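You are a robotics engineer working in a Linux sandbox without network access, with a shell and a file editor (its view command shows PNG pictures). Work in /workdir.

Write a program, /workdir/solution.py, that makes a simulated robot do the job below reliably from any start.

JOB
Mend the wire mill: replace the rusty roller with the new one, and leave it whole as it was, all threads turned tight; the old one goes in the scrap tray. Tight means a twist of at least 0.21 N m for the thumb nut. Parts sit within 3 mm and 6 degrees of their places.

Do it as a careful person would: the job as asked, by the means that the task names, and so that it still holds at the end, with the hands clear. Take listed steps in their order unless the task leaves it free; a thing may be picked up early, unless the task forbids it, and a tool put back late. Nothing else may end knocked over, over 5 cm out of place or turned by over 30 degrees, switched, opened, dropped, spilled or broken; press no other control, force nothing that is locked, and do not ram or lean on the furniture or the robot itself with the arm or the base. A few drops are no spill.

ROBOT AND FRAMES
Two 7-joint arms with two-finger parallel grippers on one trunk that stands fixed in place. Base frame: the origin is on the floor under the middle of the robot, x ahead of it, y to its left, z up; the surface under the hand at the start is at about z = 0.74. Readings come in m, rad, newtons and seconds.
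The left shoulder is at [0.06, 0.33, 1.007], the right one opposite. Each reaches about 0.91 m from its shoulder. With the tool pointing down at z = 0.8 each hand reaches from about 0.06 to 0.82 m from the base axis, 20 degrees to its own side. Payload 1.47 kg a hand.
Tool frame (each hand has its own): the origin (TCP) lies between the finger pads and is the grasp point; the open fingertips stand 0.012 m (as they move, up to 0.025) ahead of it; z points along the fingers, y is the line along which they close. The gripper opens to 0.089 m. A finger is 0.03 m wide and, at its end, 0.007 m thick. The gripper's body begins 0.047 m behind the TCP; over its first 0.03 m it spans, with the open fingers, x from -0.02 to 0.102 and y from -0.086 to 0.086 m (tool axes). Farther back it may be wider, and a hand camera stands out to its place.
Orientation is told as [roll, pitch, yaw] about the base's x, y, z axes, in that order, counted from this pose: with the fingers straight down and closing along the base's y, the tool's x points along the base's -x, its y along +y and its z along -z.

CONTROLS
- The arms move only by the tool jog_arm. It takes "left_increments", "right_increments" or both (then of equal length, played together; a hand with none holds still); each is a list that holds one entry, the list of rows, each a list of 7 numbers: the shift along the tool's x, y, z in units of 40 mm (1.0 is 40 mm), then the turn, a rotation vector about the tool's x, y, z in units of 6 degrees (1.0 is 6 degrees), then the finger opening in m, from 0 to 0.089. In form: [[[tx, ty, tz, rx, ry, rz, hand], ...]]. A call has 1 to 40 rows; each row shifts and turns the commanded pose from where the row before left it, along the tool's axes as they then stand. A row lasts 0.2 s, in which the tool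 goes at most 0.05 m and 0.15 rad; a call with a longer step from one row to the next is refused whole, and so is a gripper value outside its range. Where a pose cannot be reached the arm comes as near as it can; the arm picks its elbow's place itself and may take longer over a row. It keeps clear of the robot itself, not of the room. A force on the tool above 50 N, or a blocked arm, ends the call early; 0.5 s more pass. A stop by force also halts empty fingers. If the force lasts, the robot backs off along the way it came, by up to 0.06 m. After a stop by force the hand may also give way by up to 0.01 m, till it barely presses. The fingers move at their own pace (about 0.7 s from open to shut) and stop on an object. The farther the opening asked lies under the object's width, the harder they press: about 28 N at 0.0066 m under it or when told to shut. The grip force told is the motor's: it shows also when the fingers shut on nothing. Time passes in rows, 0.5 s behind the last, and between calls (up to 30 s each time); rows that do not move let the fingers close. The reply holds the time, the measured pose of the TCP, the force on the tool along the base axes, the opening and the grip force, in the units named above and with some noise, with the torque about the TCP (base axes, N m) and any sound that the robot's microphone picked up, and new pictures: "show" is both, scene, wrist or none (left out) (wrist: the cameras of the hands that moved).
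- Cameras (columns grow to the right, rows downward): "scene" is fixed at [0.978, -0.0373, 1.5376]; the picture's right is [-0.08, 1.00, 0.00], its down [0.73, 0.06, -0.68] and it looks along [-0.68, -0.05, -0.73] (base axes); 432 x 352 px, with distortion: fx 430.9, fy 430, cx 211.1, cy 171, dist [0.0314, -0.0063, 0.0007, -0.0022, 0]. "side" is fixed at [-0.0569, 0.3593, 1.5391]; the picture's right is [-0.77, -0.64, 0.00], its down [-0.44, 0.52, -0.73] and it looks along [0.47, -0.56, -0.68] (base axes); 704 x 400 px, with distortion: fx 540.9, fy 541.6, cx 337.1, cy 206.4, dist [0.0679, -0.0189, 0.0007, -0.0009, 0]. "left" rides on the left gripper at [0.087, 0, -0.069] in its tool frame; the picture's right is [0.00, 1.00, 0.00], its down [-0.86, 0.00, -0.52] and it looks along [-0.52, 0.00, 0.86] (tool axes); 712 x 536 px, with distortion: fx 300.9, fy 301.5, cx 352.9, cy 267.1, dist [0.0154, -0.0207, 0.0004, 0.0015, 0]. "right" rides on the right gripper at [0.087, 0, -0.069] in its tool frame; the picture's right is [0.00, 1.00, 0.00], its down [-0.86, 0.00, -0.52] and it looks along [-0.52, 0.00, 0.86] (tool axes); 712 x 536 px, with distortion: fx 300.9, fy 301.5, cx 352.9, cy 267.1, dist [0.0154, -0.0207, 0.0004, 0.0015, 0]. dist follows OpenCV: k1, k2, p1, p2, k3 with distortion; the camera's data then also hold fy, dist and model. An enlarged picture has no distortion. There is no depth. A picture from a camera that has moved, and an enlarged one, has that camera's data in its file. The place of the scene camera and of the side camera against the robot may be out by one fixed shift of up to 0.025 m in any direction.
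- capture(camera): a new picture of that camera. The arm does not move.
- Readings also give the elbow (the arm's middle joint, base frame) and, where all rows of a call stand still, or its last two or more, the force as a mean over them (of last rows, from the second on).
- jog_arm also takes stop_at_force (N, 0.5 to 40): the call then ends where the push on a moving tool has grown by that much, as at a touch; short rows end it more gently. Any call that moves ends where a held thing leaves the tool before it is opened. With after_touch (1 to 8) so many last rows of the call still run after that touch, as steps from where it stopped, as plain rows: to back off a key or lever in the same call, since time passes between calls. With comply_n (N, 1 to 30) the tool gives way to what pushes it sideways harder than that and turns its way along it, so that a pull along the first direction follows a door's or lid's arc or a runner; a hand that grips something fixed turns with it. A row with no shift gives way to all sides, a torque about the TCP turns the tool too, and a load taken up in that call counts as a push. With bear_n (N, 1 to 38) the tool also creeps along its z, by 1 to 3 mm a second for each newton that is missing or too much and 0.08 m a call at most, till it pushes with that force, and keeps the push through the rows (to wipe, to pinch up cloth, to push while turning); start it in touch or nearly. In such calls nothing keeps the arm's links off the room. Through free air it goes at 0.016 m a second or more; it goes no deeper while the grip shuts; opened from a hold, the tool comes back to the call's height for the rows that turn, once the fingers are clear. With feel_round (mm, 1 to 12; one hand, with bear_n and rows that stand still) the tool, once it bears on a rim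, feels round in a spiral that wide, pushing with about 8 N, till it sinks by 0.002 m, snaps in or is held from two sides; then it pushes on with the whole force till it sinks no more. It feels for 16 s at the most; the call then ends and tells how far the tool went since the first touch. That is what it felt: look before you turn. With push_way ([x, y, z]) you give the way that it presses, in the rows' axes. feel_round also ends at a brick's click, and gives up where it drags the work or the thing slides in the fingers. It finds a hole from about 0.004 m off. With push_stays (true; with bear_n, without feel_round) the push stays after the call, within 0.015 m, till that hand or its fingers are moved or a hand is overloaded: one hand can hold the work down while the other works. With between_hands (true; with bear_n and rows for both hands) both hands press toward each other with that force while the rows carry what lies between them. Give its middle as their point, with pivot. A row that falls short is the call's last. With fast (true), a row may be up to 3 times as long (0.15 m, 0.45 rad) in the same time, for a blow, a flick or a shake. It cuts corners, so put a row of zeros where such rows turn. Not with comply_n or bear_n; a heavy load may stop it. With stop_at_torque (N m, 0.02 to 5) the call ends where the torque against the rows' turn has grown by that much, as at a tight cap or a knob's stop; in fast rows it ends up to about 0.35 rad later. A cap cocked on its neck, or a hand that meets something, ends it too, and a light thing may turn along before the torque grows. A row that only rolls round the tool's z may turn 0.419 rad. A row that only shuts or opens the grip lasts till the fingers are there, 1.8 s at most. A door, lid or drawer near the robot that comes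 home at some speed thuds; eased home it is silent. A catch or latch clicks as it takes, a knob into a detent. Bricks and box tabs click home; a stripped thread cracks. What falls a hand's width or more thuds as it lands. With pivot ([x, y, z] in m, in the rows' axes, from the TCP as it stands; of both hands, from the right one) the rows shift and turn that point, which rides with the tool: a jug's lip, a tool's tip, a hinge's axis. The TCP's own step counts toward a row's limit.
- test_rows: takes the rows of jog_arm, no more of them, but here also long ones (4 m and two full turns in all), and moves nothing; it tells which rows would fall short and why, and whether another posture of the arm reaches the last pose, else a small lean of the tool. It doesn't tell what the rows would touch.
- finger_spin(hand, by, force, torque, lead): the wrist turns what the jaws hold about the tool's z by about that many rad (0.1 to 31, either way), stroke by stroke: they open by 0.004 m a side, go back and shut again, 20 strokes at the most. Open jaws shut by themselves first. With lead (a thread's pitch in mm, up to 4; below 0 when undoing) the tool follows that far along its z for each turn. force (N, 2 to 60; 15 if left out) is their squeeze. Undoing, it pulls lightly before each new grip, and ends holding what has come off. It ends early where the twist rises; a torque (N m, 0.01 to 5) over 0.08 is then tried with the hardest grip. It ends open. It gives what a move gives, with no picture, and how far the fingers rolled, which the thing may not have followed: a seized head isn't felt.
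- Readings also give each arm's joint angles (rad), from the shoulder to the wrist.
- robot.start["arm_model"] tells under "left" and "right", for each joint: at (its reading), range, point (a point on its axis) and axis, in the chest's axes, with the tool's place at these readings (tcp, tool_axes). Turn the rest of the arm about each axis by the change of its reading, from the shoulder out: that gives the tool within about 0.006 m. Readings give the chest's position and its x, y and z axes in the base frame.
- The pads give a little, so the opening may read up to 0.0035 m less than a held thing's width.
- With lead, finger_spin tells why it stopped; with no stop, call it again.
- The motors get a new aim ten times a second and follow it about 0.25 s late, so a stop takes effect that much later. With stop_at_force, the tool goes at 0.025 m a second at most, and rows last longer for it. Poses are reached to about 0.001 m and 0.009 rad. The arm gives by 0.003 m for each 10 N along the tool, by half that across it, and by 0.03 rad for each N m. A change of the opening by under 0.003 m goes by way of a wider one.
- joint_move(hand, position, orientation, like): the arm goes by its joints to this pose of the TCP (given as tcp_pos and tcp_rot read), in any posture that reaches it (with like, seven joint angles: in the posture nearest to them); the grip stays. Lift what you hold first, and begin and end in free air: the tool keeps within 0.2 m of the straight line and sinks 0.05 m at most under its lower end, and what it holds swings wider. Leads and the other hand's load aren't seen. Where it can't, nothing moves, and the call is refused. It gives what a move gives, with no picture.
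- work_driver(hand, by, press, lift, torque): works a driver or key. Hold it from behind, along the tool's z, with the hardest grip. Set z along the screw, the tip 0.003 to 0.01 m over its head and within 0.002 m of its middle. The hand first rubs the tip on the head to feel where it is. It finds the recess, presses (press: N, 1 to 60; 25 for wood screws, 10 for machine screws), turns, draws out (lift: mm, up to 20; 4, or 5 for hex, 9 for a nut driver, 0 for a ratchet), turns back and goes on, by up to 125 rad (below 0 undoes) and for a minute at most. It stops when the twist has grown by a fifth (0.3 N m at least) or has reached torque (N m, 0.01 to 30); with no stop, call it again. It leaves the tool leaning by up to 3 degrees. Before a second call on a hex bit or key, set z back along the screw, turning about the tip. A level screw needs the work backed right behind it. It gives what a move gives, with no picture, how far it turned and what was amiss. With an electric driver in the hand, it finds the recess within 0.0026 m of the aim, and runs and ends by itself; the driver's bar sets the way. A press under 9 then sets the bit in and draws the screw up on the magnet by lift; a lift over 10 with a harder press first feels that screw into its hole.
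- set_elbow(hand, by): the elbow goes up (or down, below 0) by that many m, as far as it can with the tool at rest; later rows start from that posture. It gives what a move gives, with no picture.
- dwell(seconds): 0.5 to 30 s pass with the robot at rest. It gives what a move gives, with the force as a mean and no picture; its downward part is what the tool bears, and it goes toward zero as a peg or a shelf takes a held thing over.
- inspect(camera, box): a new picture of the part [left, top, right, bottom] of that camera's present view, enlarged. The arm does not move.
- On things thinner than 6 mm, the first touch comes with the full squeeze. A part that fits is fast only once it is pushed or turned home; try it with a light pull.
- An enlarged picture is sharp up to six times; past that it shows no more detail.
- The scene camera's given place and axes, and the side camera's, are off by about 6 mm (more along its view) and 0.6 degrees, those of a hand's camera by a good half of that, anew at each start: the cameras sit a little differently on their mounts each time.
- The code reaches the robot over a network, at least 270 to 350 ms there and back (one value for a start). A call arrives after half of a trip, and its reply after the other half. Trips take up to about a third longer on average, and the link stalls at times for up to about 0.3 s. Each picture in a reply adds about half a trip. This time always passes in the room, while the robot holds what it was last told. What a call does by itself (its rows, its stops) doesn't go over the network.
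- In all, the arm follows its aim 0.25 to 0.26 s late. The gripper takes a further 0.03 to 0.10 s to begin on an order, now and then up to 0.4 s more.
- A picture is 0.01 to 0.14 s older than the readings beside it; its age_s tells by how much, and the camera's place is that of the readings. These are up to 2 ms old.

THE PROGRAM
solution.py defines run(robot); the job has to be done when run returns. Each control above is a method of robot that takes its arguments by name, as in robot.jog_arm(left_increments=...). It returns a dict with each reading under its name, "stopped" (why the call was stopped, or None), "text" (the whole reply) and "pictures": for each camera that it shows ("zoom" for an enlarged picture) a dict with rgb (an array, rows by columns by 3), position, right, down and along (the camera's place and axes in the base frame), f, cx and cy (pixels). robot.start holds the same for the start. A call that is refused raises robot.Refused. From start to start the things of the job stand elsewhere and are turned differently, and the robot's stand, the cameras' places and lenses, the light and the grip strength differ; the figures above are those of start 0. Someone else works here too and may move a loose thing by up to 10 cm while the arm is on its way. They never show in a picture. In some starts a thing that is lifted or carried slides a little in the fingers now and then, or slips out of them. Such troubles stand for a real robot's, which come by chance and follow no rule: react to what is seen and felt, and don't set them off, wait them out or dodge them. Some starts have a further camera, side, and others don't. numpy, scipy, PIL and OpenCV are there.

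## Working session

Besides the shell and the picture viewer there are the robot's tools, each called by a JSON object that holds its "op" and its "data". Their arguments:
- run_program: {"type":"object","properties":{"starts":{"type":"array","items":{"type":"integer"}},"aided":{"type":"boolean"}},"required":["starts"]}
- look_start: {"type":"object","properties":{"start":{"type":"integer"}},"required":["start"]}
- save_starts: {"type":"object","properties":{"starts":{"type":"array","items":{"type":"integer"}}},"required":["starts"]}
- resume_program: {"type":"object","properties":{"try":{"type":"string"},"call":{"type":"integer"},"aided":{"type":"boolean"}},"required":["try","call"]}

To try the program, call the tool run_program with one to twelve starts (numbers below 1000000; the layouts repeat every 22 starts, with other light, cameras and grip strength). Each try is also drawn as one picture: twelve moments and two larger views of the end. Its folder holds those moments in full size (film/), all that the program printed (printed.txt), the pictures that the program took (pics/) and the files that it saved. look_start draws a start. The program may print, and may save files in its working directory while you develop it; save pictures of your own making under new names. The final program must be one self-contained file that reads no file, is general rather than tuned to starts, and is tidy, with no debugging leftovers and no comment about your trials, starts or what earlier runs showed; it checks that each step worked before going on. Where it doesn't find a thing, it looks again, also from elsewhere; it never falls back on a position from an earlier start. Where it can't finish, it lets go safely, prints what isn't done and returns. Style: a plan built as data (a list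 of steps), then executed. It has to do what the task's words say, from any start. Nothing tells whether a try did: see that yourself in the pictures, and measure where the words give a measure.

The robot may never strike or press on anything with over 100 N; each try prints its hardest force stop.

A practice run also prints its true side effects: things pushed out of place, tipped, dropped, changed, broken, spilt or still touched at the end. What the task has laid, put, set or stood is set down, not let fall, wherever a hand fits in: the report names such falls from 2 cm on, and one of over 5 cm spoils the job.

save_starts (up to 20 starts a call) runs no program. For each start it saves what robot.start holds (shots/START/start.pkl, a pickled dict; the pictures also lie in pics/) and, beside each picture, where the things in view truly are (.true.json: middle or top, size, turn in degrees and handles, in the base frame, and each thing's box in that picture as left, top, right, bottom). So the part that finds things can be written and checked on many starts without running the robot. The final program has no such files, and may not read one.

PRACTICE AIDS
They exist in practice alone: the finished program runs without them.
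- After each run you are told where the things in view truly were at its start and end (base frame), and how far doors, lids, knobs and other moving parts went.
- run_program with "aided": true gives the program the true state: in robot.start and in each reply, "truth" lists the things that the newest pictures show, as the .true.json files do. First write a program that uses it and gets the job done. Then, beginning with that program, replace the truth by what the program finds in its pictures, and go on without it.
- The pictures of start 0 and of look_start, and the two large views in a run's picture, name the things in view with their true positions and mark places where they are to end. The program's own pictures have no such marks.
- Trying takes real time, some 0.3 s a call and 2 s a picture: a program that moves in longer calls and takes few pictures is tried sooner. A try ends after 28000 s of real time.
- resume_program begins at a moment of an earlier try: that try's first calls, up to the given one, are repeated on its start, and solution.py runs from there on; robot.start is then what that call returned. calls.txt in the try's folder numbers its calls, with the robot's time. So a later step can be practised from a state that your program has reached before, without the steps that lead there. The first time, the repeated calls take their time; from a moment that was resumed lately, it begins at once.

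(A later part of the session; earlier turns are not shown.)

```bash
cd /workdir && cat src/d_bench.py
```

```text
# ------------------------------------------------------------------ what is where

SURVEY_HEIGHT = 1.05                    # the fingers clear the leaflet up here
SURE, FOUND = 0.75, 0.62                # scores of a sighting
CLEARANCE = 0.025


class Bench:
    """The things on the table, how to find them, and how to move the hands among them."""

    def __init__(self, robot):
        self.arms = [Arm(robot, "left"), Arm(robot, "right")]
        self.fitter = self.busy = None  # the arm that works on the mill; the arm now in use
        self.views = [arm.first_view for arm in self.arms]
        self.things = {thing.name: thing for thing in (
            Thing("mill", MILL), Thing("scrap tray", TRAY), Thing("leaflet", LEAFLET),
            Thing("new roller", roller("grey"), (0, 0, 75.2)),
            Thing("rusty roller", roller("rust"), (0, 0, 75.2)),
            Thing("grooved roller", roller("dark"), (0, 0, 105.6)),
            Thing("bridge", BRIDGE, (0, 0, 130.5)),
            Thing("crank-side nut", NUT, (STUD_X, 0, 147.5)),
            Thing("other nut", NUT, (-STUD_X, 0, 147.5)))}
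        self.mill, self.tray, self.leaflet, new_roller, *self.parts = self.things.values()
        for part in self.parts:
            part.mounted = True
        self.parts.append(new_roller)

    def mounted(self):
        return [part for part in self.parts if part.mounted]

    def seat(self, part):
        return self.mill.pose @ part.seat

    def solids(self, thing):
        """The solids to fit: the mill's include the parts that are in it."""
        parts = self.mounted() if thing is self.mill else []
        return thing.shape.solids + [solid.shifted(part.seat[:3, 3])
                                     for part in parts for solid in part.shape.solids]

    def standing(self, but=None):
        """The things whose place is known, other than those in a hand."""
        left_out = [but, *(arm.load for arm in self.arms), *(self.mounted() * (but is self.mill))]
        return [t for t in self.things.values() if t.pose is not None and t not in left_out]

    def blockers(self, thing):
        """What may hide a thing from a camera."""
        held = [(arm.tool @ arm.hold, arm.load.shape.solids)
                for arm in self.arms if arm.load not in (None, thing)]
        return held + [(other.pose, other.shape.solids) for other in self.standing(thing)]

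    # -- seeing

    def look(self, arm):
        view = arm.look()
        note_view(self, arm, view)  #DEV
        return view

    def sight(self, thing, view, guess, leeway):
        """Fits a thing near a guessed pose, and scores it by its edges and colours."""
        blockers = self.blockers(thing)
        edges, found = view.fit(self.solids(thing), guess, leeway, blockers)
        if found is None:
            return UNSEEN
        colours = view.likeness(thing.shape, found, blockers)
        note("  sight", thing.name, "edges %.2f colours %.2f" % (edges, colours), untwist(inv(guess) @ found) / np.repeat([MM, DEG], 3))  #DEV
        return Sighting((edges + 0.25 * colours) * ramp(colours, 0.1, 0.35), found)

    def polish(self, thing, view, guess):
        """The best of several fits about a pose on the table, for either way round."""
        turns = [0] if thing.shape is NUT else [0, 4, -4, 180, 184, 176]
        return best([self.sight(thing, view, guess @ pose(yaw=turn * DEG), spread(5, 5, 1, yaw=3))
                     for turn in turns])

    def search(self, thing, views, centre, radius):
        """The best sighting of a thing on the table within a radius, in the first view to be sure."""
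        found = UNSEEN
        for view in views:
            guesses = view.sweep(thing.shape, centre, radius, self.blockers(thing), 5)
            rough = best([self.sight(thing, view, guess, spread(9, 9, 1, yaw=6))
                          for guess in guesses if not self.taken(thing, guess)])
            if rough.score > FOUND - 0.15:
                found = best([found, rough, self.polish(thing, view, rough.pose)])
            if found.score > SURE:
                break
        note("search", thing.name, "%.2f" % found.score, found.pose is not None and untwist(found.pose))  #DEV
        return found

    def taken(self, thing, place):
        """Whether another part is known to lie at a place."""
        return any(apart(place, part.pose) < 0.02 for part in self.standing(thing)
                   if part in self.parts and not part.mounted)

    def lookouts(self, centre, arms):
        """Yields views of a place from above it, then from all around it."""
        offsets = np.r_[np.zeros((1, 3)), ring(0.2, 0, 4)][:, :2]
        for offset, arm in product(offsets, arms):
            for wind in (80 * DEG, 280 * DEG):
                self.travel(arm, arm.lookout(centre + offset, SURVEY_HEIGHT, wind))
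                yield self.look(arm)

    def find(self, thing, views, centre, radius):
        """Finds a thing in these views, or else goes and looks for it from elsewhere."""
        found = self.search(thing, views, centre, radius)
        carrying = [arm for arm in self.arms if arm.load]
        nearest = sorted(self.arms, key=lambda arm: norm(arm.shoulder[:2] - centre))
        more_views = self.lookouts(centre, carrying or nearest)
        while found.score < FOUND:
            view = next(more_views, None)
            if view is None:
                raise Trouble(f"the {thing.name} is not to be seen")
            found = self.search(thing, [view], centre, max(radius, 0.35))
        thing.pose = lying(found.pose, thing.shape)

    def follow_up(self, thing, view):
        """Brings the pose of a loose thing up to date. Tells whether it is still where it was."""
        before = thing.pose
        found = self.polish(thing, view, before)
        if found.score > FOUND:
            thing.pose = lying(found.pose, thing.shape)
        else:
            self.find(thing, [view], before[:2, 3], 0.14)
        if thing.shape in (NUT, BRIDGE, TRAY):
            thing.pose = min((thing.pose @ turn for turn in symmetries(thing)),
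                             key=lambda same: abs(heading(inv(before) @ same)))
        return apart(before, thing.pose) < 0.015 and abs(heading(inv(before) @ thing.pose)) < 0.2

    def calibrate(self, views):
        """Fits the mill's pose and the mounts of the hand cameras to all the views at once."""
        solids = self.solids(self.mill)
        fits = [(view, view.fit(solids, self.mill.pose, spread(14, 14, 6, 1, 1, 3), []))
                for view in views]
        note("calibrate", [round(fit.score, 2) for _, fit in fits])  #DEV
        seen = [(view, inv(view.camera) @ fit.pose) for view, fit in fits if fit.score > 0.42]
        if sum(view.mount is self.fitter.mount for view, _ in seen) < 3:
            raise Trouble("the mill is not clear in enough views")
        leeway = np.r_[spread(50, 50, yaw=10), np.tile(spread(4, 4, 4, 0.5, 0.5, 0.5), 2)]
        for reach in (0, 0, 3, 2, 2, 2):
            rates, offsets, weights = [], [], []
            for view, alone in seen:
                outline = view.outline(solids, self.mill.pose, [])
                if reach:
                    found, weight = view.nearest_edges(outline, reach)
                else:
                    found = outline.by_pose @ untwist(inv(self.mill.pose) @ view.camera @ alone)
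                    weight = np.ones(len(found))
                rates.append(np.hstack([outline.by_pose] + [
                    outline.by_mount * (view.mount is arm.mount) for arm in self.arms]))
                offsets.append(found)
                weights.append(weight)
            moved = np.concatenate([np.zeros(6)] + [arm.mount for arm in self.arms])
            step = solve(*map(np.concatenate, (rates, offsets, weights)), moved, leeway)
            self.mill.pose = self.mill.pose @ twist(step[:6])
            for arm, change in zip(self.arms, step[6:].reshape(2, 6)):
                arm.mount += change
        note("mill", untwist(self.mill.pose), [round(w.mean(), 2) for w in weights], *[arm.mount / np.repeat([MM, DEG], 3) for arm in self.arms])  #DEV
        for part in self.mounted():
            part.pose = self.seat(part)

    def find_leaflet(self, views):
        """The leaflet is only an obstacle, so its colours place it well enough."""
        self.leaflet.pose = None
        blockers = self.blockers(self.leaflet)
        guesses = [guess for view in views
                   for guess in view.sweep(LEAFLET, self.mill.pose[:2, 3], 0.45, blockers, 2)]
        scores = [sorted(view.likeness(LEAFLET, guess, blockers) for view in views)[-3:]
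                  for guess in guesses]
        scores = np.mean(scores, axis=1)
        note("leaflet", [(round(s, 2), untwist(inv(self.mill.pose) @ g)[[0, 1, 5]].round(3).tolist()) for s, g in sorted(zip(scores, guesses), key=lambda x: -x[0])[:6]])  #DEV
        if scores.max() > 0.55:
            self.leaflet.pose = guesses[scores.argmax()]

    @cached_property
    def roughness(self):
        """A function that tells how little places on the table look like bare wood."""
        corner, cell, count = self.mill.pose[:2, 3] - 0.4, 5 * MM, 160
        points = np.c_[corner + grid(range(count), range(count)) * cell,
                       np.full(count ** 2, TABLE_HEIGHT)]
        rough = np.ones((count, count))
        for view in self.views:
            pixels, shown = view.project(points, [(self.mill.pose, MILL.solids)])
            energy = cv2.GaussianBlur(view.slopes[..., 0] + view.slopes[..., 2], (0, 0), 2.5)
            odd = np.max([ramp(np.sqrt(energy), 0.012, 0.025)]
                         + [view.colours[name] for name in ("blue", "red", "dark")], axis=0)
            seen = sample(odd, pixels.reshape(count, count, 2))
            rough = np.minimum(rough, np.where(shown.reshape(count, count), seen, 1))
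        rough = cv2.dilate(rough, np.ones((5, 5)))
        note_map(rough)  #DEV
        return lambda places: sample(rough, ((places[None, :, :2] - corner) / cell)[..., ::-1])[0]

    # -- moving about

    def obstacles(self, but=None):
        return np.concatenate([np.zeros((0, 3))] + [apply(thing.pose, thing.skin)
                                                    for thing in self.standing(but)])

    def clearance(self, points, tool, opening, load=None, hold=None):
        """How near the hand, with its load, comes to the points; it counts up to 5 cm."""
        local = apply(inv(tool), points)
        local = local[norm(local[:, :2], axis=1) < 0.17]
        gaps = [solid.distance(local) for solid in gripper(round(opening / MM)) + [CAMERA_BODY]]
        if load:
            local = apply(inv(hold), local)
            gaps += [solid.distance(local) for solid in load.shape.solids]
        return np.min(gaps, initial=0.05)

    def travel(self, arm, goal):
        """Takes a hand to a pose by the lowest way that is clear, with the other arm out of it."""
        other, self.busy = self.busy, arm
        if other not in (arm, None):
            self.busy = other
            self.travel(other, other.rest())
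            self.busy = arm
        if arm.miss(goal) < 2 * MM:
            return
        points = self.obstacles()

        def gap(tool):
            return self.clearance(points, tool, max(arm.width, arm.opening), arm.load, arm.hold)

        ends = [(tool, gap(tool) - MM) for tool in (arm.tool, goal)]
        ways = []
        for cruise in np.arange(max(min(arm.tool[2, 3], goal[2, 3]), 0.84), 1.13, 0.02):
            path = arm.path(goal, cruise)
            wanted = [min(CLEARANCE, *(room + 0.4 * apart(tool, end) for end, room in ends))
                      for tool in path]
            ways.append((min(gap(tool) - room for tool, room in zip(path, wanted)), path))
            if ways[-1][0] >= 0:
                break
        spare, path = max(ways, key=lambda way: way[0])
        note("travel", arm.side, "cruise %.3f spare %.4f rows %d" % (cruise, spare, len(path)), arm.polar(goal)[:4])  #DEV
        if spare < -0.015:
            raise Trouble(f"there is no clear way for the {arm.side} hand")
        arm.follow(path)


def best(sightings):
    return max(sightings, key=lambda sighting: sighting.score, default=UNSEEN)


def lying(frame, shape):
    """The level pose on the table under a pose."""
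    return pose((*frame[:2, 3], TABLE_HEIGHT + shape.rest), heading(frame))


def symmetries(thing):
    """The turns that leave a thing as it was."""
    count = 12 if thing.shape is NUT else 2 if thing.shape in (BRIDGE, TRAY) else 1
    return [pose(yaw=k * TURN / count) for k in range(count)]
```

```bash
cd /workdir && cat src/e_job.py
```

```text
# ------------------------------------------------------------------ the job's steps

GRIP_HEIGHT = 16.5 * MM                 # of the tool over a part's origin
HOVER = 0.075
THREAD_LENGTH = 8 * MM                  # a nut rises so far till it is off its stud
SNUG, TIGHT = 0.15, (0.33, 0.29, 0.26)  # N m; the lower twists are for fingers that slip
NUDGES = np.r_[np.zeros((2, 3)), ring(1.2 * MM, 0, 6), ring(2.4 * MM, 0, 8)]

Way = namedtuple("Way", "cost arm grip")


class Job(Bench):
    """The steps of the repair. Each starts from what is known, so it can be run again."""

    def survey(self):
        """Finds the mill, picks the arm that will work on it, then finds the other things."""
        mill = self.mill
        self.find(mill, self.views, np.array([0.55, 0.0]), 0.6)
        for part in self.mounted():
            part.pose = self.seat(part)
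        studs = [self.seat(part) for part in self.parts if part.shape is NUT]
        self.fitter = min(self.arms, key=lambda arm: max(arm.polar(stud)[0] for stud in studs))
        self.busy = next(arm for arm in self.arms if arm is not self.fitter)
        arm, centre = self.fitter, mill.pose[:2, 3]
        for wind in np.pi - np.sign(arm.last_joint) * np.array([120, 40, -40, -120]) * DEG:
            self.travel(arm, arm.lookout(centre, SURVEY_HEIGHT, wind))
            self.views.insert(0, self.look(arm))
        self.confirm_crank_side()
        self.calibrate(self.views)
        self.find_leaflet(self.views)
        for thing in (self.tray, self.things["new roller"]):
            self.find(thing, self.views, centre, 0.4)

    def confirm_crank_side(self):
        turns = [self.mill.pose, self.mill.pose @ pose(yaw=np.pi)]
        self.mill.pose = max(turns, key=lambda guess: sum(
            self.sight(self.mill, view, guess, spread(12, 12, 5, yaw=3)).score
            for view in self.views[:4]))

    # -- taking and leaving

    def ways(self, part, place, goals, arms):
        """The ways to take a part at a place and bring it to one of the goals, the easiest first."""
        points, found = self.obstacles(part), []
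        shifts = [0] if part.mounted or part.shape is NUT else [0, -12 * MM, 12 * MM]
        turns = symmetries(part) if part.shape is NUT else [pose(), pose(yaw=np.pi)]
        for arm, turn, shift in product(arms, turns, shifts):
            grip = turn @ pose((shift, 0, GRIP_HEIGHT)) @ DOWN
            strain = max(arm.strain(place @ grip),
                         min((arm.strain(goal @ grip) for goal in goals), default=0))
            if strain > 1:
                continue
            room = min([self.clearance(points, place @ grip, OPEN)] + [
                self.clearance(points, goal @ grip, AJAR) for goal in goals[:1] if shift])
            if room > 0:
                cost = strain + 60 * abs(shift) + 200 * max(0.012 - room, 0) + (arm is not self.busy)
                found.append(Way(cost, arm, grip))
        return sorted(found, key=lambda way: way.cost)

    def fetch(self, part, goals=(), arms=None):
        """Gets a part into a hand that can bring it to a goal, if need be by way of the table."""
        for _ in range(8):
            ways = self.ways(part, part.pose, goals, arms or self.arms)
            takers = [self.fitter] if part.mounted else self.arms
            direct = [way for way in ways if way.arm in takers]
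            _, arm, grip = (direct or self.ways(part, part.pose, (), takers) or [Way(0, None, None)])[0]
            if arm is None:
                raise Trouble(f"no hand can get at the {part.name}")
            self.travel(arm, arm.above(part.pose @ grip, 0.1 if part.mounted else HOVER))
            arm.grip(OPEN)
            if part.mounted:
                self.check_seat(part, self.look(arm))
            elif not self.follow_up(part, self.look(arm)) or arm is not self.busy:
                continue
            self.pick(arm, part, part.pose @ grip)
            if direct:
                return arm
            self.park(arm, lambda spot: self.ways(part, spot, goals, arms or self.arms))
        raise Trouble(f"the {part.name} does not stay where it is")

    def pick(self, arm, part, tool):
        arm.settle(arm.above(tool, min(arm.tool[2, 3] - tool[2, 3], HOVER)), 1.5 * MM)
        if arm.feel(tool, 5):
            raise Trouble(f"the fingers met something on their way to the {part.name}")
        arm.settle(tool, 0.6 * MM)
        arm.grip(SHUT)
        if not arm.holds_something():
            raise Trouble(f"the fingers missed the {part.name}")
        self.take_up(arm, part)
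        if not part.mounted:
            arm.follow([arm.above(arm.tool, 0.04)], 0.015)
            return
        for height in (0.012, self.entry_height(part) + 3 * MM):
            if arm.feel(raised(tool, height), 16):
                arm.feel(tool, 8)
                self.let_go(arm)
                raise Trouble(f"the {part.name} is stuck in the mill")
        part.mounted = False

    @staticmethod
    def take_up(arm, part):
        """Notes that a part is in the hand; the fingers have centred it between them."""
        hold = inv(arm.tool) @ part.pose
        if part.shape is not NUT:
            hold = pose(hold[:3, 3]) @ pose(yaw=-wrap(2 * heading(hold)) / 2) @ pose(-hold[:3, 3]) @ hold
        hold[1, 3] = 0
        arm.load, arm.hold = part, hold

    def check_hold(self, arm):
        """Measures how the part lies in the hand. Tells whether it was seen clearly."""
        view, part = self.look(arm), arm.load
        round_nut = part.shape is NUT
        close = spread(2, 2, 1.5, 2, 2) if round_nut else spread(3, 1, 2, 4, 3, 1.5)
        loose = spread(7, 7, 5, 12, 12) if round_nut else spread(12, 1, 8, 12, 14, 2)
        found = Sighting(0, arm.tool @ arm.hold)
        for leeway in (close, loose, close):
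            sighting = self.sight(part, view, found.pose, leeway)
            if sighting.score > found.score + 0.02:
                found = sighting
        if found.score > FOUND:
            arm.hold = inv(arm.tool) @ found.pose
        note("hold", part.name, "%.2f" % found.score, untwist(arm.hold @ DOWN) / np.repeat([MM, DEG], 3))  #DEV
        return view, found.score > FOUND

    def let_go(self, arm):
        """Opens the fingers and lifts the hand clear."""
        if arm.load and not arm.load.mounted:
            arm.load.pose = arm.tool @ arm.hold
        arm.load = arm.hold = None
        arm.grip(AJAR)
        arm.follow([arm.above(arm.tool, 0.03)], 0.01)
        arm.follow([arm.above(arm.tool, max(HOVER - 0.03, 0))], 0.025)

    def lower(self, arm, goal):
        """Sets the held part down at a pose. Tells whether it met the surface there."""
        tool = goal @ inv(arm.hold)
        touched = (arm.feel(raised(tool, 6 * MM), 4) or arm.feel(raised(tool, -7 * MM), 4, 2 * MM))
        note("lowered", touched, untwist(inv(goal) @ arm.tool @ arm.hold) / np.repeat([MM, DEG], 3))  #DEV
        if touched and arm.tool[2, 3] - tool[2, 3] < 5 * MM:
            return True
        arm.follow([arm.above(arm.tool, 0.04)], 0.015)
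        return False

    def free_spots(self, arm):
        """Yields poses on bare table near the mill where this hand can leave its part."""
        part, points = arm.load, self.obstacles()
        low = points[points[:, 2] < TABLE_HEIGHT + 0.06]
        footprint = part.skin[::max(len(part.skin) // 40, 1)]
        spots = []
        for x, y, yaw in grid(np.arange(-0.24, 0.25, 0.02), np.arange(-0.24, 0.25, 0.02),
                              np.arange(0, 360, 45) * DEG):
            if not 0.09 < np.hypot(x, y) < 0.25:
                continue
            spot = self.mill.pose @ pose((x, y, part.shape.rest), yaw)
            places = apply(spot, footprint)
            reach = norm(places[:, :2] - self.mill.pose[:2, 3], axis=1).max()
            strain = arm.strain(raised(spot @ inv(arm.hold), HOVER))
            if strain < 0.9 and reach < 0.28:
                spots.append((reach + 0.08 * strain + 0.4 * self.roughness(places).mean(), spot))
        spots.sort(key=lambda entry: entry[0])
        for room in (0.04, 0.025):
            for _, spot in spots:
                local = apply(inv(spot), low)
                if (min(solid.distance(local).min() for solid in part.shape.solids) > room
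                        and self.clearance(points, spot @ inv(arm.hold), OPEN) > room / 2):
                    yield spot

    def park(self, arm, suits=None):
        """Puts the held part down on a free spot, which also suits the caller."""
        part, tried = arm.load, []
        for _ in range(4):
            spot = next((spot for spot in self.free_spots(arm)
                         if all(apart(spot, other) > 0.06 for other in tried)
                         and (suits is None or suits(spot))), None)
            if spot is None:
                break
            note("spot", part.name, untwist(inv(self.mill.pose) @ spot))  #DEV
            self.travel(arm, arm.above(spot @ inv(arm.hold), 0.05))
            self.check_hold(arm)
            arm.settle(arm.above(spot @ inv(arm.hold), 0.04), 3 * MM)
            if self.lower(arm, spot):
                self.let_go(arm)
                part.pose = lying(part.pose, part.shape)
                self.follow_up(part, self.look(arm))
                return
            tried.append(spot)
        raise Trouble(f"there is no free spot for the {part.name}")

    # -- in and out of the mill

    @staticmethod
    def entry_height(part):
        """How far over its seat a part is just clear of the studs or slots that take it."""
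        top = STUD_TOP if part.shape in (NUT, BRIDGE) else 114
        return (top + 3) * MM + part.shape.solids[part.shape is NUT].half[2] - (
            part.seat[2, 3] + part.shape.solids[part.shape is NUT].centre[2])

    def check_seat(self, part, view):
        """Makes sure by a view that a part sits in its seat."""
        score, found = self.sight(part, view, self.seat(part), spread(3, 3, 3, 2, 2, 2))
        if found is None or score < 0.5 or norm(found[:3, 3] - self.seat(part)[:3, 3]) > 4 * MM:
            raise Trouble(f"the {part.name} is not seen in its seat")

    def take_out(self, name):
        """Lifts a part out of the mill and lays it on the table."""
        part = self.things[name]
        if part.mounted:
            self.park(self.fetch(part))

    def scrap(self, name):
        """Lays a part in the scrap tray."""
        part = self.things[name]

        def places():
            return [raised(self.tray.pose, 4 * MM + part.shape.rest) @ turn
                    for turn in symmetries(self.tray)]

        arm = self.fetch(part, places())
        for _ in range(4):
            place = min(places(), key=lambda place: arm.strain(place @ inv(arm.hold)))
            if arm.strain(place @ inv(arm.hold)) > 1.05:
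                raise Trouble("the scrap tray is out of this hand's reach")
            self.travel(arm, arm.above(place @ inv(arm.hold), 0.09))
            view, _ = self.check_hold(arm)
            if not self.follow_up(self.tray, view):
                continue
            place = min(places(), key=lambda other: abs(heading(inv(place) @ other)))
            arm.settle(arm.above(place @ inv(arm.hold), 0.04), 1.5 * MM)
            if self.lower(arm, place):
                self.let_go(arm)
                self.check_scrapped(part, self.look(arm))
                return
        raise Trouble(f"the {name} does not go into the scrap tray")

    def check_scrapped(self, part, view):
        found = self.sight(part, view, part.pose, spread(8, 8, 3, 5, 3, 6))
        tray = self.sight(self.tray, view, self.tray.pose, spread(6, 6, 1, yaw=4))
        if min(found.score, tray.score) < 0.5:
            raise Trouble(f"the {part.name} is not seen in the scrap tray")

    def line_up(self, arm, nudge):
        """Holds a part just over its seat, off by a nudge. Returns the tool's pose at the seat."""
        part = arm.load
        _, seen = self.check_hold(arm)
        if not seen:
            raise Trouble(f"the {part.name} is not clear in the hand")
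        seat = self.seat(part) @ pose(nudge)
        if part.shape is NUT:
            seat = pose(seat[:3, 3], heading(arm.tool @ arm.hold))
        tool = seat @ inv(arm.hold)
        arm.settle(arm.above(tool, self.entry_height(part) + 4 * MM), 0.8 * MM)
        arm.settle(arm.above(tool, self.entry_height(part)))
        return tool

    def put_in(self, name):
        """Lowers a roller or the bridge into its seat."""
        part = self.things[name]
        if part.mounted:
            return self.look_at_seat(part)
        arm, entry = self.fetch(part, [self.seat(part)], [self.fitter]), self.entry_height(part)
        self.travel(arm, arm.above(self.seat(part) @ inv(arm.hold), entry + 0.02))
        for nudge in NUDGES:
            tool = self.line_up(arm, nudge)
            for _ in range(4):
                left = arm.tool[2, 3] - tool[2, 3]
                depths = [entry - 8 * MM, *np.arange(entry - 0.02, 8 * MM, -0.02), 3 * MM, -7 * MM]
                touched = any(arm.feel(raised(tool, depth), 14, 2.5 * MM) for depth in depths if depth < left)
                if not 2.5 * MM < arm.tool[2, 3] - tool[2, 3] < min(left - MM, entry - 5 * MM):
                    break
            note("put in", touched, untwist(inv(tool) @ arm.tool) / np.repeat([MM, DEG], 3))  #DEV
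            if touched and arm.tool[2, 3] - tool[2, 3] < 2.5 * MM:
                part.mounted, part.pose = True, self.seat(part)
                self.let_go(arm)
                return self.look_at_seat(part)
            arm.feel(raised(tool, entry + 5 * MM), 25)
        raise Trouble(f"the {name} does not go into its seat")

    def look_at_seat(self, part):
        arm = self.fitter
        self.travel(arm, arm.lookout(part.pose[:2, 3], max(part.pose[2, 3] + 0.09, 0.93),
                                     np.clip(arm.polar(arm.tool)[3], 1, TURN - 1)))
        self.check_seat(part, self.look(arm))

    # -- threads

    def on_nut(self, nut, height):
        """The tool's pose, at its present yaw, for a nut that is this far over its seat."""
        place = self.seat(nut)[:3, 3] + [0, 0, GRIP_HEIGHT + np.clip(height, 0, THREAD_LENGTH)]
        return pose(place, heading(self.fitter.tool @ DOWN)) @ DOWN

    def go_to_nut(self, nut, way):
        """Brings the open fingers round a nut on its stud."""
        arm, place = self.fitter, self.seat(nut)
        tool = arm.unpolar(*arm.polar(raised(place, GRIP_HEIGHT))[:3], np.pi + way * 110 * DEG)
        self.travel(arm, arm.above(tool, 0.04))
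        arm.grip(OPEN)
        arm.settle(arm.above(tool, 0.025), 1.2 * MM)
        if arm.feel(self.on_nut(nut, nut.height), 5):
            raise Trouble(f"the fingers met something on their way to the {nut.name}")

    def stroke(self, nut, way, longest=TURN, **options):
        """Takes a fresh grip on a nut and turns it. Tells whether a stop ended the turn."""
        arm = self.fitter
        arm.roll(-way * min(arm.roll_room(-way), max(longest - arm.roll_room(way), 0)), AJAR)
        arm.settle(self.on_nut(nut, nut.height), 0.9 * MM)
        arm.grip(SHUT)
        if not arm.holds_something():
            raise Trouble(f"the fingers missed the {nut.name}")
        angle = way * min(arm.roll_room(way), longest)
        # A nut that comes off must not be pressed back, or it catches in its thread again.
        advance = angle / TURN * THREAD_PITCH - (way < 0) * 0.5 * MM
        turned, stopped = arm.roll(angle, SHUT, advance, **options)
        nut.height -= turned / TURN * THREAD_PITCH
        note("stroke", nut.name, "turned %.2f height %.2f" % (turned, nut.height / MM), stopped)  #DEV
        return stopped

    def comes_off(self):
        """Pulls lightly at the nut in the hand."""
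        arm = self.fitter
        return not arm.feel(raised(arm.tool, 5 * MM), 5, 2 * MM)

    def unscrew(self, name):
        """Turns a nut off its stud and lays it on the table."""
        nut, arm = self.things[name], self.fitter
        if not nut.mounted:
            return
        self.go_to_nut(nut, -1)
        for _ in range(16):
            if nut.height > THREAD_LENGTH + 1.5 * MM:
                self.stroke(nut, 1, 2.5)
                nut.height = THREAD_LENGTH - 2 * MM
            self.stroke(nut, -1)
            nut.pose = raised(self.seat(nut), min(nut.height, THREAD_LENGTH))
            hold = inv(arm.tool) @ nut.pose
            if nut.height > THREAD_LENGTH - 2.5 * MM and self.comes_off():
                nut.mounted, arm.load, arm.hold = False, nut, hold
                arm.follow([arm.above(arm.tool, 0.02)], 0.01)
                return self.park(arm)
        raise Trouble(f"the {name} does not come off")

    def start_thread(self, nut):
        """Sets a nut on its stud and turns it till the thread holds it."""
        arm = self.fetch(nut, [self.seat(nut) @ turn for turn in symmetries(nut)], [self.fitter])
        over = raised(self.seat(nut), GRIP_HEIGHT)
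        for nudge in NUDGES:
            self.travel(arm, arm.above(arm.unpolar(*arm.polar(over)[:3], 290 * DEG), 0.035))
            tool = self.line_up(arm, nudge)
            if not arm.feel(raised(tool, THREAD_LENGTH - 5 * MM), 3, 1.5 * MM):
                arm.feel(arm.above(tool, 0.025), 15)
                continue
            note("on stud", untwist(inv(tool) @ arm.tool) / np.repeat([MM, DEG], 3))  #DEV
            axis = arm.tool @ arm.hold
            axis, angles = pose(axis[:3, 3]), np.arange(1, 27) * 0.13
            arm.follow([axis @ pose((0, 0, -angle / TURN * THREAD_PITCH), -angle) @ inv(axis)
                        @ arm.tool for angle in angles])
            if not self.comes_off():
                nut.mounted, nut.pose = True, self.seat(nut)
                nut.height = THREAD_LENGTH - angles[-1] / TURN * THREAD_PITCH
                arm.load = arm.hold = None
                return
        raise Trouble(f"the {nut.name} does not take to its thread")

    def screw_on(self, name):
        """Runs a nut down its stud till it bears on the bridge."""
        nut = self.things[name]
        if nut.mounted:
            self.go_to_nut(nut, 1)
        else:
            self.start_thread(nut)
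        for _ in range(14):
            if self.stroke(nut, 1, stop_at_torque=SNUG) and nut.height < 1.5 * MM:
                nut.height = 0
                return self.let_go(self.fitter)
        raise Trouble(f"the {name} does not come down on the bridge")

    def tighten(self, name):
        """Turns a nut that is down till it resists with well over the twist asked for."""
        nut = self.things[name]
        self.go_to_nut(nut, 1)
        for twist_wanted in TIGHT:
            stopped = self.stroke(nut, 1, 2.5, rate=0.1, stop_at_torque=twist_wanted)
            nut.height = 0
            if stopped:
                self.let_go(self.fitter)
                return self.look_at_seat(nut)
        raise Trouble(f"the {name} does not get tight")

    # -- winding up

    def recover(self):
        """After a failed step: puts down what a hand holds, and lifts the hand clear."""
        arm = self.busy
        if arm is None:
            return
        if arm.load and not arm.holds_something():
            part = arm.load
            if not part.mounted:
                part.pose = lying(arm.tool @ arm.hold, part.shape)
            arm.load = arm.hold = None
        if arm.load and not arm.load.mounted:
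            arm.feel(arm.above(arm.tool, 0.03), 25)
            self.park(arm)
        else:
            self.let_go(arm)

    def withdraw(self):
        arm = self.busy or self.arms[0]
        self.travel(arm, arm.rest())


# ------------------------------------------------------------------ the plan

PLAN = [
    ("find the mill, the scrap tray and the new roller", Job.survey, ()),
    ("unscrew the crank-side nut", Job.unscrew, ("crank-side nut",)),
    ("unscrew the other nut", Job.unscrew, ("other nut",)),
    ("lift off the bridge", Job.take_out, ("bridge",)),
    ("take out the grooved roller", Job.take_out, ("grooved roller",)),
    ("lay the rusty roller in the scrap tray", Job.scrap, ("rusty roller",)),
    ("put in the new roller", Job.put_in, ("new roller",)),
    ("put back the grooved roller", Job.put_in, ("grooved roller",)),
    ("put back the bridge", Job.put_in, ("bridge",)),
    ("screw on the crank-side nut", Job.screw_on, ("crank-side nut",)),
    ("screw on the other nut", Job.screw_on, ("other nut",)),
    ("tighten the other nut", Job.tighten, ("other nut",)),
    ("tighten the crank-side nut", Job.tighten, ("crank-side nut",)),
]
ATTEMPTS = 4


def attempt(robot, what, action, *arguments):
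    """Runs an action and tells whether it worked; if it did not, prints why."""
    note("=====", what)  #DEV
    try:
        action(*arguments)
        return True
    except (Trouble, robot.Refused) as trouble:
        print(f"Could not {what}: {trouble}.")
        note("TROUBLE", what, trouble)  #DEV
        return False


def run(robot):
    job = Job(robot)
    for number, (what, step, arguments) in enumerate(PLAN):
        for _ in range(ATTEMPTS):
            if attempt(robot, what, step, job, *arguments):
                break
            attempt(robot, "clear the hand", job.recover)
        else:
            print("Not done:", "; ".join(what for what, _, _ in PLAN[number:]) + ".")
            break
    else:
        print("The mill is mended.")
    attempt(robot, "withdraw the hand", job.withdraw)
```

```bash
cd /workdir && cat build.py dev/hooks.py dev/fake.py dev/common.py dev/tr.py; ls runs shots | head -80
```

```text
import sys,glob
s=''.join(open(f).read() for f in sorted(glob.glob('/workdir/src/[a-z]_*.py')))
if 'final' in sys.argv: s=''.join(l for l in s.splitlines(True) if not l.rstrip().endswith('#DEV'))
else: s+=open('/workdir/dev/hooks.py').read()+''.join(open(f).read() for f in sys.argv[1:])
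open('/workdir/solution.py','w').write(s); compile(s,'solution.py','exec'); print(len(s.splitlines()),'lines')


# ---- DEV
import pickle as _pk, time as _tm
np.set_printoptions(suppress=True, linewidth=200, precision=3)
_LOG = open("log.txt", "w"); _VIEWS = []; _T = [0.0, 0]; _LAST = {}
def note(*a):
    print("%6.1f #%d" % tuple(_T), *a, file=_LOG, flush=True)
def _truth(reply):
    for t in reply.get("truth") or []:
        if "centre" in t:
            v = (tuple(t["centre"]), t.get("yaw"), t.get("tilt"))
            if v not in _LAST.setdefault(t["name"], [])[-2:]:
                _LAST[t["name"]].append(v); note("      truth", t["name"], *v)
def note_reply(arm, reply, rows, stop):
    s = arm.side; _T[0] = reply["t"]
    extra = " | ".join(l for l in reply["text"].split("\n") if not l.startswith(("t:", "left_", "right_", "chest")) and "joints allow" not in l)
    note("    jog", s[0], len(rows), stop or "", reply[s + "_tcp_pos"], np.degrees(reply[s + "_tcp_rot"]).round(1), "F", reply[s + "_contact_force"], "Tz", reply[s + "_ft_torque"][2], "w", arm.width, reply[s + "_grasp_force"], "q", np.round(reply[s + "_joint angles"], 2), "ez", reply[s + "_elbow"][2], extra[:200])
def note_view(bench, arm, view):
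    _VIEWS.append(dict(call=_T[1], side=arm.side, tool=arm.tool, width=arm.width, mount=arm.mount.copy(), load=arm.load and arm.load.name, hold=arm.hold,
                       things={n: (t.pose, t.mounted) for n, t in bench.things.items()}))
    _pk.dump(_VIEWS, open("views.pkl", "wb")); note("view", arm.side)
def note_map(rough):
    cv2.imwrite("rough_map.png", (rough * 255).astype(np.uint8))
class _Spy:
    def __init__(s, r): s._r = r; s.start = r.start; s.Refused = r.Refused
    def __getattr__(s, n):
        f = getattr(s._r, n)
        def call(**k):
            o = f(**k); _T[1] += 1
            if n == "capture": _truth(o)
            return o
        return call
_run = run
def run(robot):
    t0 = _tm.process_time(); _truth(robot.start)
    _run(_Spy(robot)); print("sim time", _T[0], "calls", _T[1], "cpu", round(_tm.process_time() - t0))
"""kinematic stand-in for the robot: tests the planning logic on all layouts without pictures"""
import os,sys,json,pickle,time
D=os.environ.get('FK','/tmp/fk'); os.makedirs(D,exist_ok=True); os.chdir(D); sys.path.insert(0,'/workdir/dev')
exec(compile(open('/workdir/solution.py').read(),'solution.py','exec'))
from tr import truth,start
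LEAF={0:(50,228,19),1:(-5,315,5),2:(110,189,-6),3:(95,255,-1),4:(5,265,-5),5:(110,272,-10),6:(69,164,-3),7:(0,189,5),8:(38,307,-12),9:(-26,334,-13),10:(97,313,10),11:(113,245,15),12:(-101,264,-17),13:(25,325,-10),14:(25,192,-5),15:(-19,257,0),16:(-53,273,-15),17:(9,280,8),18:(-38,236,5),19:(-21,217,-15),20:(-15,187,5),21:(80,250,20)}
TRAYS={0:(-38,-129,-2),7:(-46,-101,178),19:(69,-112,-175)}
class Fake:
    class Refused(Exception): pass
    def __init__(s,n,rng=None):
        s.start=start(n); t=truth(n); b=t['mill bridge']; M=s.M=pose([*b['centre'][:2],.74],b['yaw']*DEG); r=t['new roller']
        f=lambda v:M@pose((v[0]*MM,v[1]*MM,0),v[2]*DEG)
        s.job=Job(s); s.true={'mill':M,'leaflet':f(LEAF[n%22]),'scrap tray':f(TRAYS.get(n%22,(225,-135,0))),'new roller':pose([*r['centre'][:2],.7552],r['yaw']*DEG)@pose([-.005,0,0])}
        for p in s.job.mounted(): s.true[p.name]=M@p.seat
        s.tool={a.side:a.tool.copy() for a in s.job.arms}; s.w={a.side:.0885 for a in s.job.arms}; s.held={}; s.t=0
        s.wind={a.side:a.polar(a.tool)[3]+TURN*round((np.pi-a.last_joint-a.polar(a.tool)[3])/TURN) for a in s.job.arms}
        s.on={'crank-side nut':0.,'other nut':0.}; s.gap=(1,''); s.maxwind=0; s.rng=rng; s.picks=0
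    def reply(s,stopped=None):
        o={'t':s.t,'stopped':stopped,'text':''}
        for a in s.job.arms:
            h=a.side; T=s.tool[h]; o.update({h+'_tcp_pos':T[:3,3].round(4).tolist(),h+'_tcp_rot':Rotation.from_matrix((T@DOWN)[:3,:3]).as_euler('xyz').round(3).tolist(),h+'_gripper_width':s.w[h],
              h+'_joint angles':[0]*6+[(np.pi-s.wind[h])*a.roll_sign],h+'_contact_force':0,h+'_ft_torque':[0,0,0],h+'_grasp_force':0,h+'_elbow':[0,0,0]})
        return o
    def capture(s,camera):
        a=[a for a in s.job.arms if a.side==camera][0]; C=s.tool[camera]@inv(a.camera_to_tool); p=dict(s.start['pictures'][camera]); s.t+=.5
        p.update(position=C[:3,3],right=C[:3,0],down=C[:3,1],along=C[:3,2]); return {'pictures':{camera:p}}
    def jog_arm(s,left_increments=None,right_increments=None,stop_at_force=None,stop_at_torque=None):
        h='left' if left_increments else 'right'; rows=(left_increments or right_increments)[0]; a=[a for a in s.job.arms if a.side==h][0]; s.t+=.85
        assert 1<=len(rows)<=40
        for r in rows:
            d=np.array(r[:6])*np.repeat([.04,6*DEG],3); s.t+=max(.2,norm(d[:3])/.025 if stop_at_force else 0)
            assert norm(d[:3])<=.05 and norm(d[3:])<=(.419 if not d[[0,1,3,4]].any() else .15),d
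            if r[6]<.025 and s.w[h]>.035:
                s.w[h]=r[6]; s.t+=.3
                for p in s.job.parts:
                    if norm(apply(inv(s.tool[h]),s.true[p.name][:3,3])-[0,0,.0165])<.014: s.held[h]=(p.name,inv(s.tool[h])@s.true[p.name]); s.w[h]=.03; s.picks+=p.shape is not NUT
            elif r[6]>=.025: s.held.pop(h,None); s.w[h]=r[6]
            T=s.tool[h]@twist(d); c=a.polar(T)
            if c[2]>a.ceiling(c[0])+.002: print('   OUT OF REACH',h,c[:4]); return s.reply()
            if h in s.held:
                n,H=s.held[h]; p=s.job.things[n]; P=T@H; seat=s.M@p.seat
                if n in s.on:
                    if d[2]<-.001 and abs(d[5])<.01 and stop_at_force: return s.reply('asked')
                    s.on[n]-=d[5]/TURN*.00125; P=raised(seat,max(s.on[n],0))
                    if s.on[n]<-.0001 and stop_at_torque: s.true[n]=P; return s.reply('asked')
                    if s.on[n]>.0076: del s.on[n]
                else:
                    floor=seat[2,3]+.008*(p.shape is NUT) if apart(P,seat)<.003 else .74+p.shape.rest+.004*(apart(P,s.true['scrap tray'])<.03)
                    if p.shape is NUT and apart(P,seat)<.003 and P[2,3]<floor+.002 and d[5]>.1 and d[2]>0: s.on[n]=.0075
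                    elif P[2,3]<floor-.001 and d[2]>0:
                        if stop_at_force: return s.reply('asked')
                s.true[n]=P
            s.wind[h]+=wrap(c[3]-s.wind[h]); s.tool[h]=T
            if s.t>15: s.maxwind=max(s.maxwind,abs(s.wind[h]-np.pi))
            if not stop_at_force and norm(d[:2])>.003:
                ld=s.held.get(h); pts=np.concatenate([apply(P,s.job.things[n].skin) for n,P in s.true.items() if not ld or n!=ld[0]])
                g=s.job.clearance(pts,T,s.w[h],ld and s.job.things[ld[0]],ld and ld[1]); s.gap=min(s.gap,(round(g,4),round(s.t)))
        return s.reply()
def sight(self,thing,view,guess,leeway):
    T=min((F.true[thing.name]@S for S in symmetries(thing)),key=lambda T:abs(heading(inv(guess)@T))); e=untwist(inv(guess)@T)
    if thing.shape is NUT: T=pose(T[:3,3],heading(guess)); e[5]=0
    return Sighting(.9,T) if norm(e[:3])<.012 and abs(e[5])<.15 else Sighting(.1,guess)
def search(self,thing,views,centre,radius): T=F.true[thing.name]; return Sighting(.9,T) if norm(T[:2,3]-centre)<radius*1.2 else UNSEEN
def leaf(self,views): self.leaflet.pose=F.true['leaflet']
Bench.sight=sight; Bench.search=search; Bench.calibrate=lambda s,v:None; Bench.find_leaflet=leaf; Bench.roughness=staticmethod(lambda p:np.zeros(len(p)))
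if __name__=='__main__':
  for n in eval(sys.argv[1]):
    F=Fake(n); J=Job; Job=lambda r:F.job; t0=time.time(); print(n,end=' ')
    try: _run(F)
    finally: Job=J
    print('    fitter',F.job.fitter.side,'sim %.0f'%F.t,'picks',F.picks,'gap',F.gap,'wind %.0f'%(F.maxwind/DEG),'cpu %.0f'%(time.time()-t0),flush=True)
import sys,json,glob,pickle,time,os
def source(names):
    return ''.join(open(f).read() for n in names for f in sorted(glob.glob(f'/workdir/src/{n}_*.py')))
exec(compile(source(os.environ.get('MODS','ab')),'src','exec'))
np.set_printoptions(suppress=True,linewidth=170,precision=3)
from tr import truth,start
R0=np.diag([-1.,1.,-1.])
def tool(o,h):
    T=np.eye(4); T[:3,:3]=Rotation.from_euler('xyz',o[h+'_tcp_rot']).as_matrix()@R0; T[:3,3]=o[h+'_tcp_pos']; return T
def start_view(st,h): return View(st['pictures'][h],np.zeros(6),(tool(st,h),gripper(round(st[h+'_gripper_width']*1e3))))
def file_view(path,w,mount=np.zeros(6)):
    d=json.load(open(path.replace('.png','.json'))); d['rgb']=cv2.imread(path)[:,:,::-1].copy()
    v=View(d,mount,None); C=np.eye(4); a=np.arcsin(.518); C[:3]=np.c_[[0,1,0],[-np.cos(a),0,-np.sin(a)],[-np.sin(a),0,np.cos(a)],[.087,0,-.069]]
    v.hand=(v.reported@inv(C),gripper(w)); return v
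def draw(v,items,scale=1):
    im=cv2.resize(np.ascontiguousarray(v.rgb[:,:,::-1]),None,fx=scale,fy=scale,interpolation=cv2.INTER_CUBIC)
    for solids,T,bl in items:
        for u in v.outline(solids,T,bl).pixels: cv2.circle(im,tuple(int(a) for a in ((u+.5)*scale-.5)*16),13,(0,255,0),-1,cv2.LINE_AA,4)
    return im
def tile(ims,cols,path):
    h=max(i.shape[0] for i in ims); w=max(i.shape[1] for i in ims)
    ims=[cv2.copyMakeBorder(i,0,h-i.shape[0],0,w-i.shape[1],cv2.BORDER_CONSTANT) for i in ims]
    while len(ims)%cols: ims.append(ims[0]*0)
    cv2.imwrite(path,np.vstack([np.hstack(ims[i:i+cols]) for i in range(0,len(ims),cols)]))
SEATS=[(roller('rust'),(0,0,75.2)),(roller('dark'),(0,0,105.6)),(BRIDGE,(0,0,130.5)),(NUT,(79,0,147.5)),(NUT,(-79,0,147.5))]
def whole(n=5): return MILL.solids+[s.shifted(np.array(o)*MM) for sh,o in SEATS[:n] for s in sh.solids]
import json,glob,numpy as np,pickle
def truth(s):
    out={}
    for f in sorted(glob.glob(f'/workdir/shots/{s}/pics/*.true.json')):
        for t in json.load(open(f))['things']:
            if 'centre' in t:
                n=t['name']
                if n=='thumb nut': continue
                out[n]=t
    return out
def start(s): return pickle.load(open(f'/workdir/shots/{s}/start.pkl','rb'))
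if __name__=='__main__':
  for s in range(42):
    t=truth(s); b=t['mill bridge']; a=np.radians(b['yaw']); c=np.array(b['centre'][:2]); R=np.array([[np.cos(a),np.sin(a)],[-np.sin(a),np.cos(a)]])
    f=lambda n: (str(np.round(R@(np.array(t[n]['centre'][:2])-c)*1e3).astype(int))+' %4d'%((t[n]['yaw']-b['yaw']+180)%360-180)) if n in t else '-'
    print(s,c,b['yaw'],'| roller',t['new roller']['centre'][:2],f('new roller'),'| tray',f('scrap tray'),'| leaf',f('wire mill leaflet'),[k for k in t if k not in('new roller','scrap tray','wire mill leaflet','mill bridge','grooved roller','rusty roller')])
runs:
003_start9
004_start9
005_start9
006_start9
007_start9
008_start9
009_start9
010_start6
011_start9
012_start10
012_start12
012_start31
012_start9
013_start9
015_start0
015_start6
015_start9
016_start23
016_start24
016_start26
016_start27
016_start30
016_start32
016_start33
016_start34
016_start35
016_start36
016_start39
016_start41

shots:
0
1
10
11
12
13
14
15
16
17
18
19
2
20
21
22
23
24
25
26
27
28
29
3
30
31
32
33
34
35
36
37
38
39
4
40
41
5
6
7
8
9
```

View /workdir/runs/016_start24/film.png

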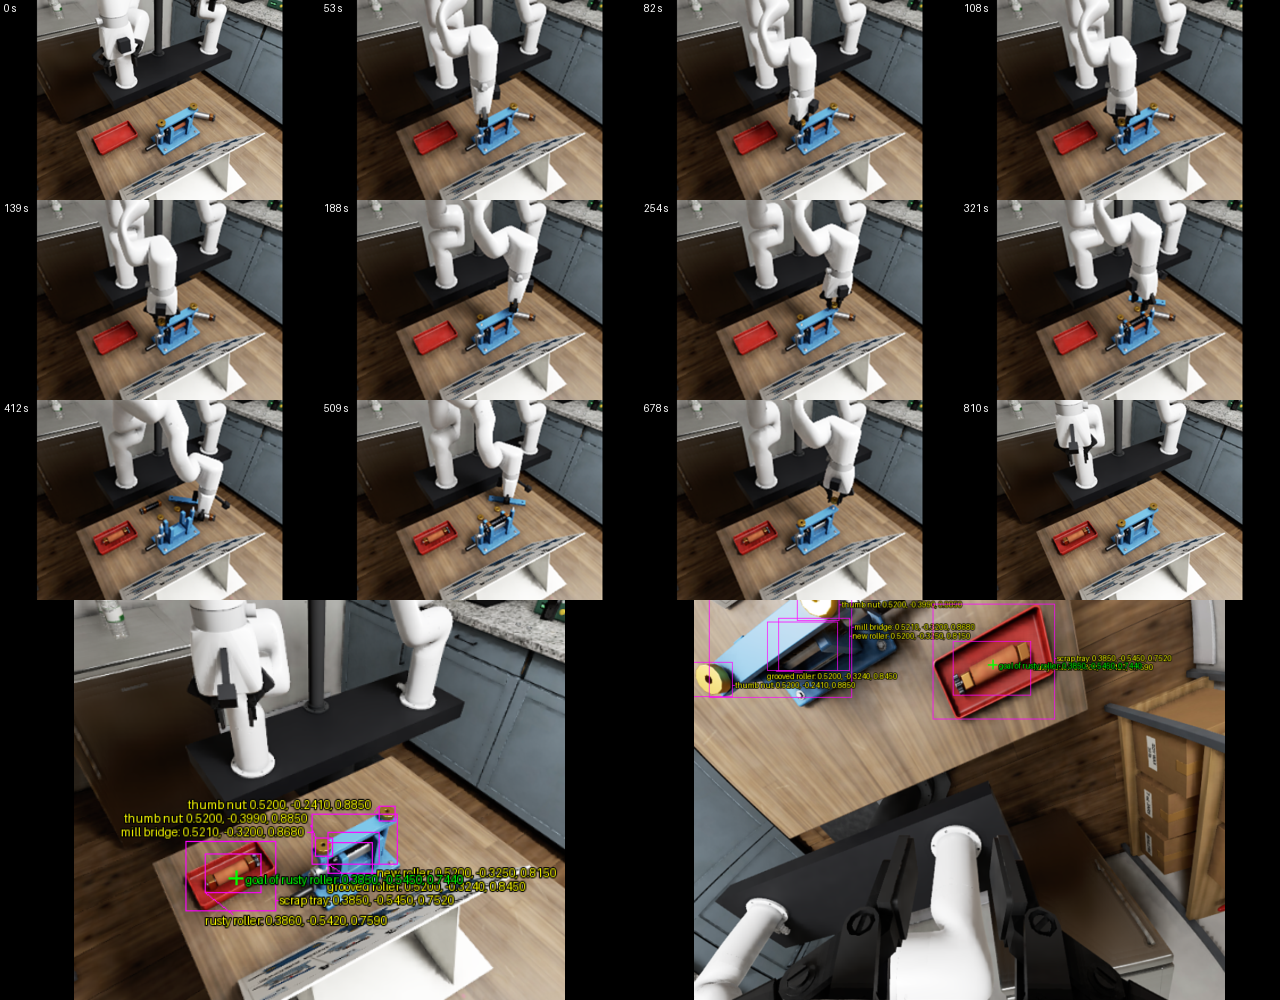

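```bash
cd /workdir && ls runs/016_start24 runs/015_start9; grep -l finger_spin runs/*/calls.txt; for r in 016_start24 016_start26; do awk '/===== tighten the other/,0' runs/$r/log.txt | grep -E "stroke|torque|=====" | cut -c1-330; done; head -c 1500 runs/016_start24/calls.txt
```

```text
runs/015_start9:
calls.txt
film
film.png
log.txt
pics
printed.txt
rough_map.png
solution.py
views.pkl

runs/016_start24:
calls.txt
film
film.png
log.txt
pics
printed.txt
rough_map.png
solution.py
views.pkl
runs/005_start9/calls.txt
runs/006_start9/calls.txt
 763.9 #348 ===== tighten the other nut
 782.7 #356     jog r 26 {'stop_at_torque': 0.33} [0.5199, -0.2409, 0.9032] [   0.1   -0.3 -135.5] F [-0.3, 0.5, 0.2] Tz -0.18 w 0.0296 23.8 q [ 0.17  0.07  0.03  2.15 -0.01  0.92 -0.58] ez 1.2979 stopped in row 15 (right hand): the torque grew by the amount asked; the commanded pose is now the measured one
 782.7 #356 stroke other nut turned 1.33 height -0.26 True
 786.6 #360 ===== tighten the crank-side nut
 800.4 #368     jog r 26 {'stop_at_torque': 0.33} [0.5199, -0.3991, 0.9042] [ -0.1  -0.2 -98.1] F [-0.8, 0.5, 0.6] Tz 0.02 w 0.03 26.8 q [-0.    0.06 -0.15  2.16  0.01  0.92 -1.58] ez 1.2972 stopped in row 5 (right hand): the torque grew by the amount asked; the commanded pose is now the measured one
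 800.4 #368 stroke crank-side nut turned 0.35 height -0.07 True
 804.5 #372 ===== withdraw the hand
 755.6 #356 ===== tighten the other nut
 775.0 #363     jog l 26 {'stop_at_torque': 0.33} [0.5214, 0.1597, 0.9035] [   0.3    0.3 -152.1] F [-1.0, 0.7, 1.1] Tz -0.28 w 0.0295 24.3 q [ 0.73  0.15 -0.39  2.07  0.07  0.93  0.79] ez 1.2896 stopped in row 12 (left hand): the torque grew by the amount asked; the commanded pose is now the measured one
 775.0 #363 stroke other nut turned 1.06 height -0.21 True
 778.8 #367 ===== tighten the crank-side nut
 790.3 #374     jog l 26 {'stop_at_torque': 0.33} [0.5201, 0.0013, 0.9033] [   0.3   -0.1 -117.4] F [0.6, -0.1, -0.1] Tz -0.14 w 0.0315 27.9 q [ 0.86  0.38 -0.27  1.74  0.12  1.02  1.63] ez 1.2616 stopped in row 3 (left hand): the torque grew by the amount asked; the commanded pose is now the measured one
 790.3 #374 stroke crank-side nut turned 0.20 height -0.04 True
 794.1 #378 ===== withdraw the hand
1 10.7 s jog_arm
2 13.7 s jog_arm
3 14.1 s capture
4 17.6 s jog_arm
5 18.0 s capture
6 21.6 s jog_arm
7 21.9 s capture
8 25.5 s jog_arm
9 25.8 s capture
10 52.4 s jog_arm
11 53.8 s jog_arm
12 54.8 s jog_arm
13 56.6 s jog_arm
14 58.3 s jog_arm
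15 59.5 s jog_arm
16 63.7 s jog_arm
17 68.7 s jog_arm
18 69.7 s jog_arm
19 70.7 s jog_arm
20 72.0 s jog_arm
21 75.4 s jog_arm
22 79.3 s jog_arm
23 80.3 s jog_arm
24 81.4 s jog_arm
25 82.6 s jog_arm
26 86.0 s jog_arm
27 90.0 s jog_arm
28 91.2 s jog_arm
29 95.4 s jog_arm
30 99.2 s jog_arm
31 101.0 s jog_arm
32 102.0 s jog_arm
33 103.0 s jog_arm
34 104.2 s jog_arm
35 107.8 s jog_arm
36 111.6 s jog_arm
37 112.6 s jog_arm
38 113.9 s jog_arm
39 117.3 s jog_arm
40 118.7 s jog_arm
41 122.5 s jog_arm
42 123.6 s jog_arm
43 124.8 s jog_arm
44 128.2 s jog_arm
45 129.7 s jog_arm
46 133.6 s jog_arm
47 135.0 s jog_arm
48 138.4 s jog_arm
49 139.9 s jog_arm
50 141.3 s jog_arm
51 157.8 s jog_arm
52 158.1 s capture
53 159.7 s jog_arm
54 161.9 s jog_arm
55 163.9 s jog_arm
56 165.1 s jog_arm
57 166.7 s jog_arm
58 168.0 s jog_arm
59 168.3 s capture
60 172.2 s jog_arm
61 173.5 s jog_arm
62 174.5 s jog_arm
63 175.5 s jog_arm
64 177.6 s jog_arm
65 179.6 s jog_arm
66 180.8 s jog_arm
67 184.3 s jog_arm
68 188.2 s jog_arm
69 189.6 s jog_arm
70 193.0 s jog_arm
71 196.9 s jog_arm
72 198.0 s jog_arm
73 199.2 s jog_arm
74 202.6 s jog_arm
75 206.5 s jog_arm
76 207.5 s jog_arm
77 208.5 s jog_arm
78 209.7 s jog_arm
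79 213.2 s jog_arm
80 217.0 s jog_arm
81 218.2 s jog_arm
```

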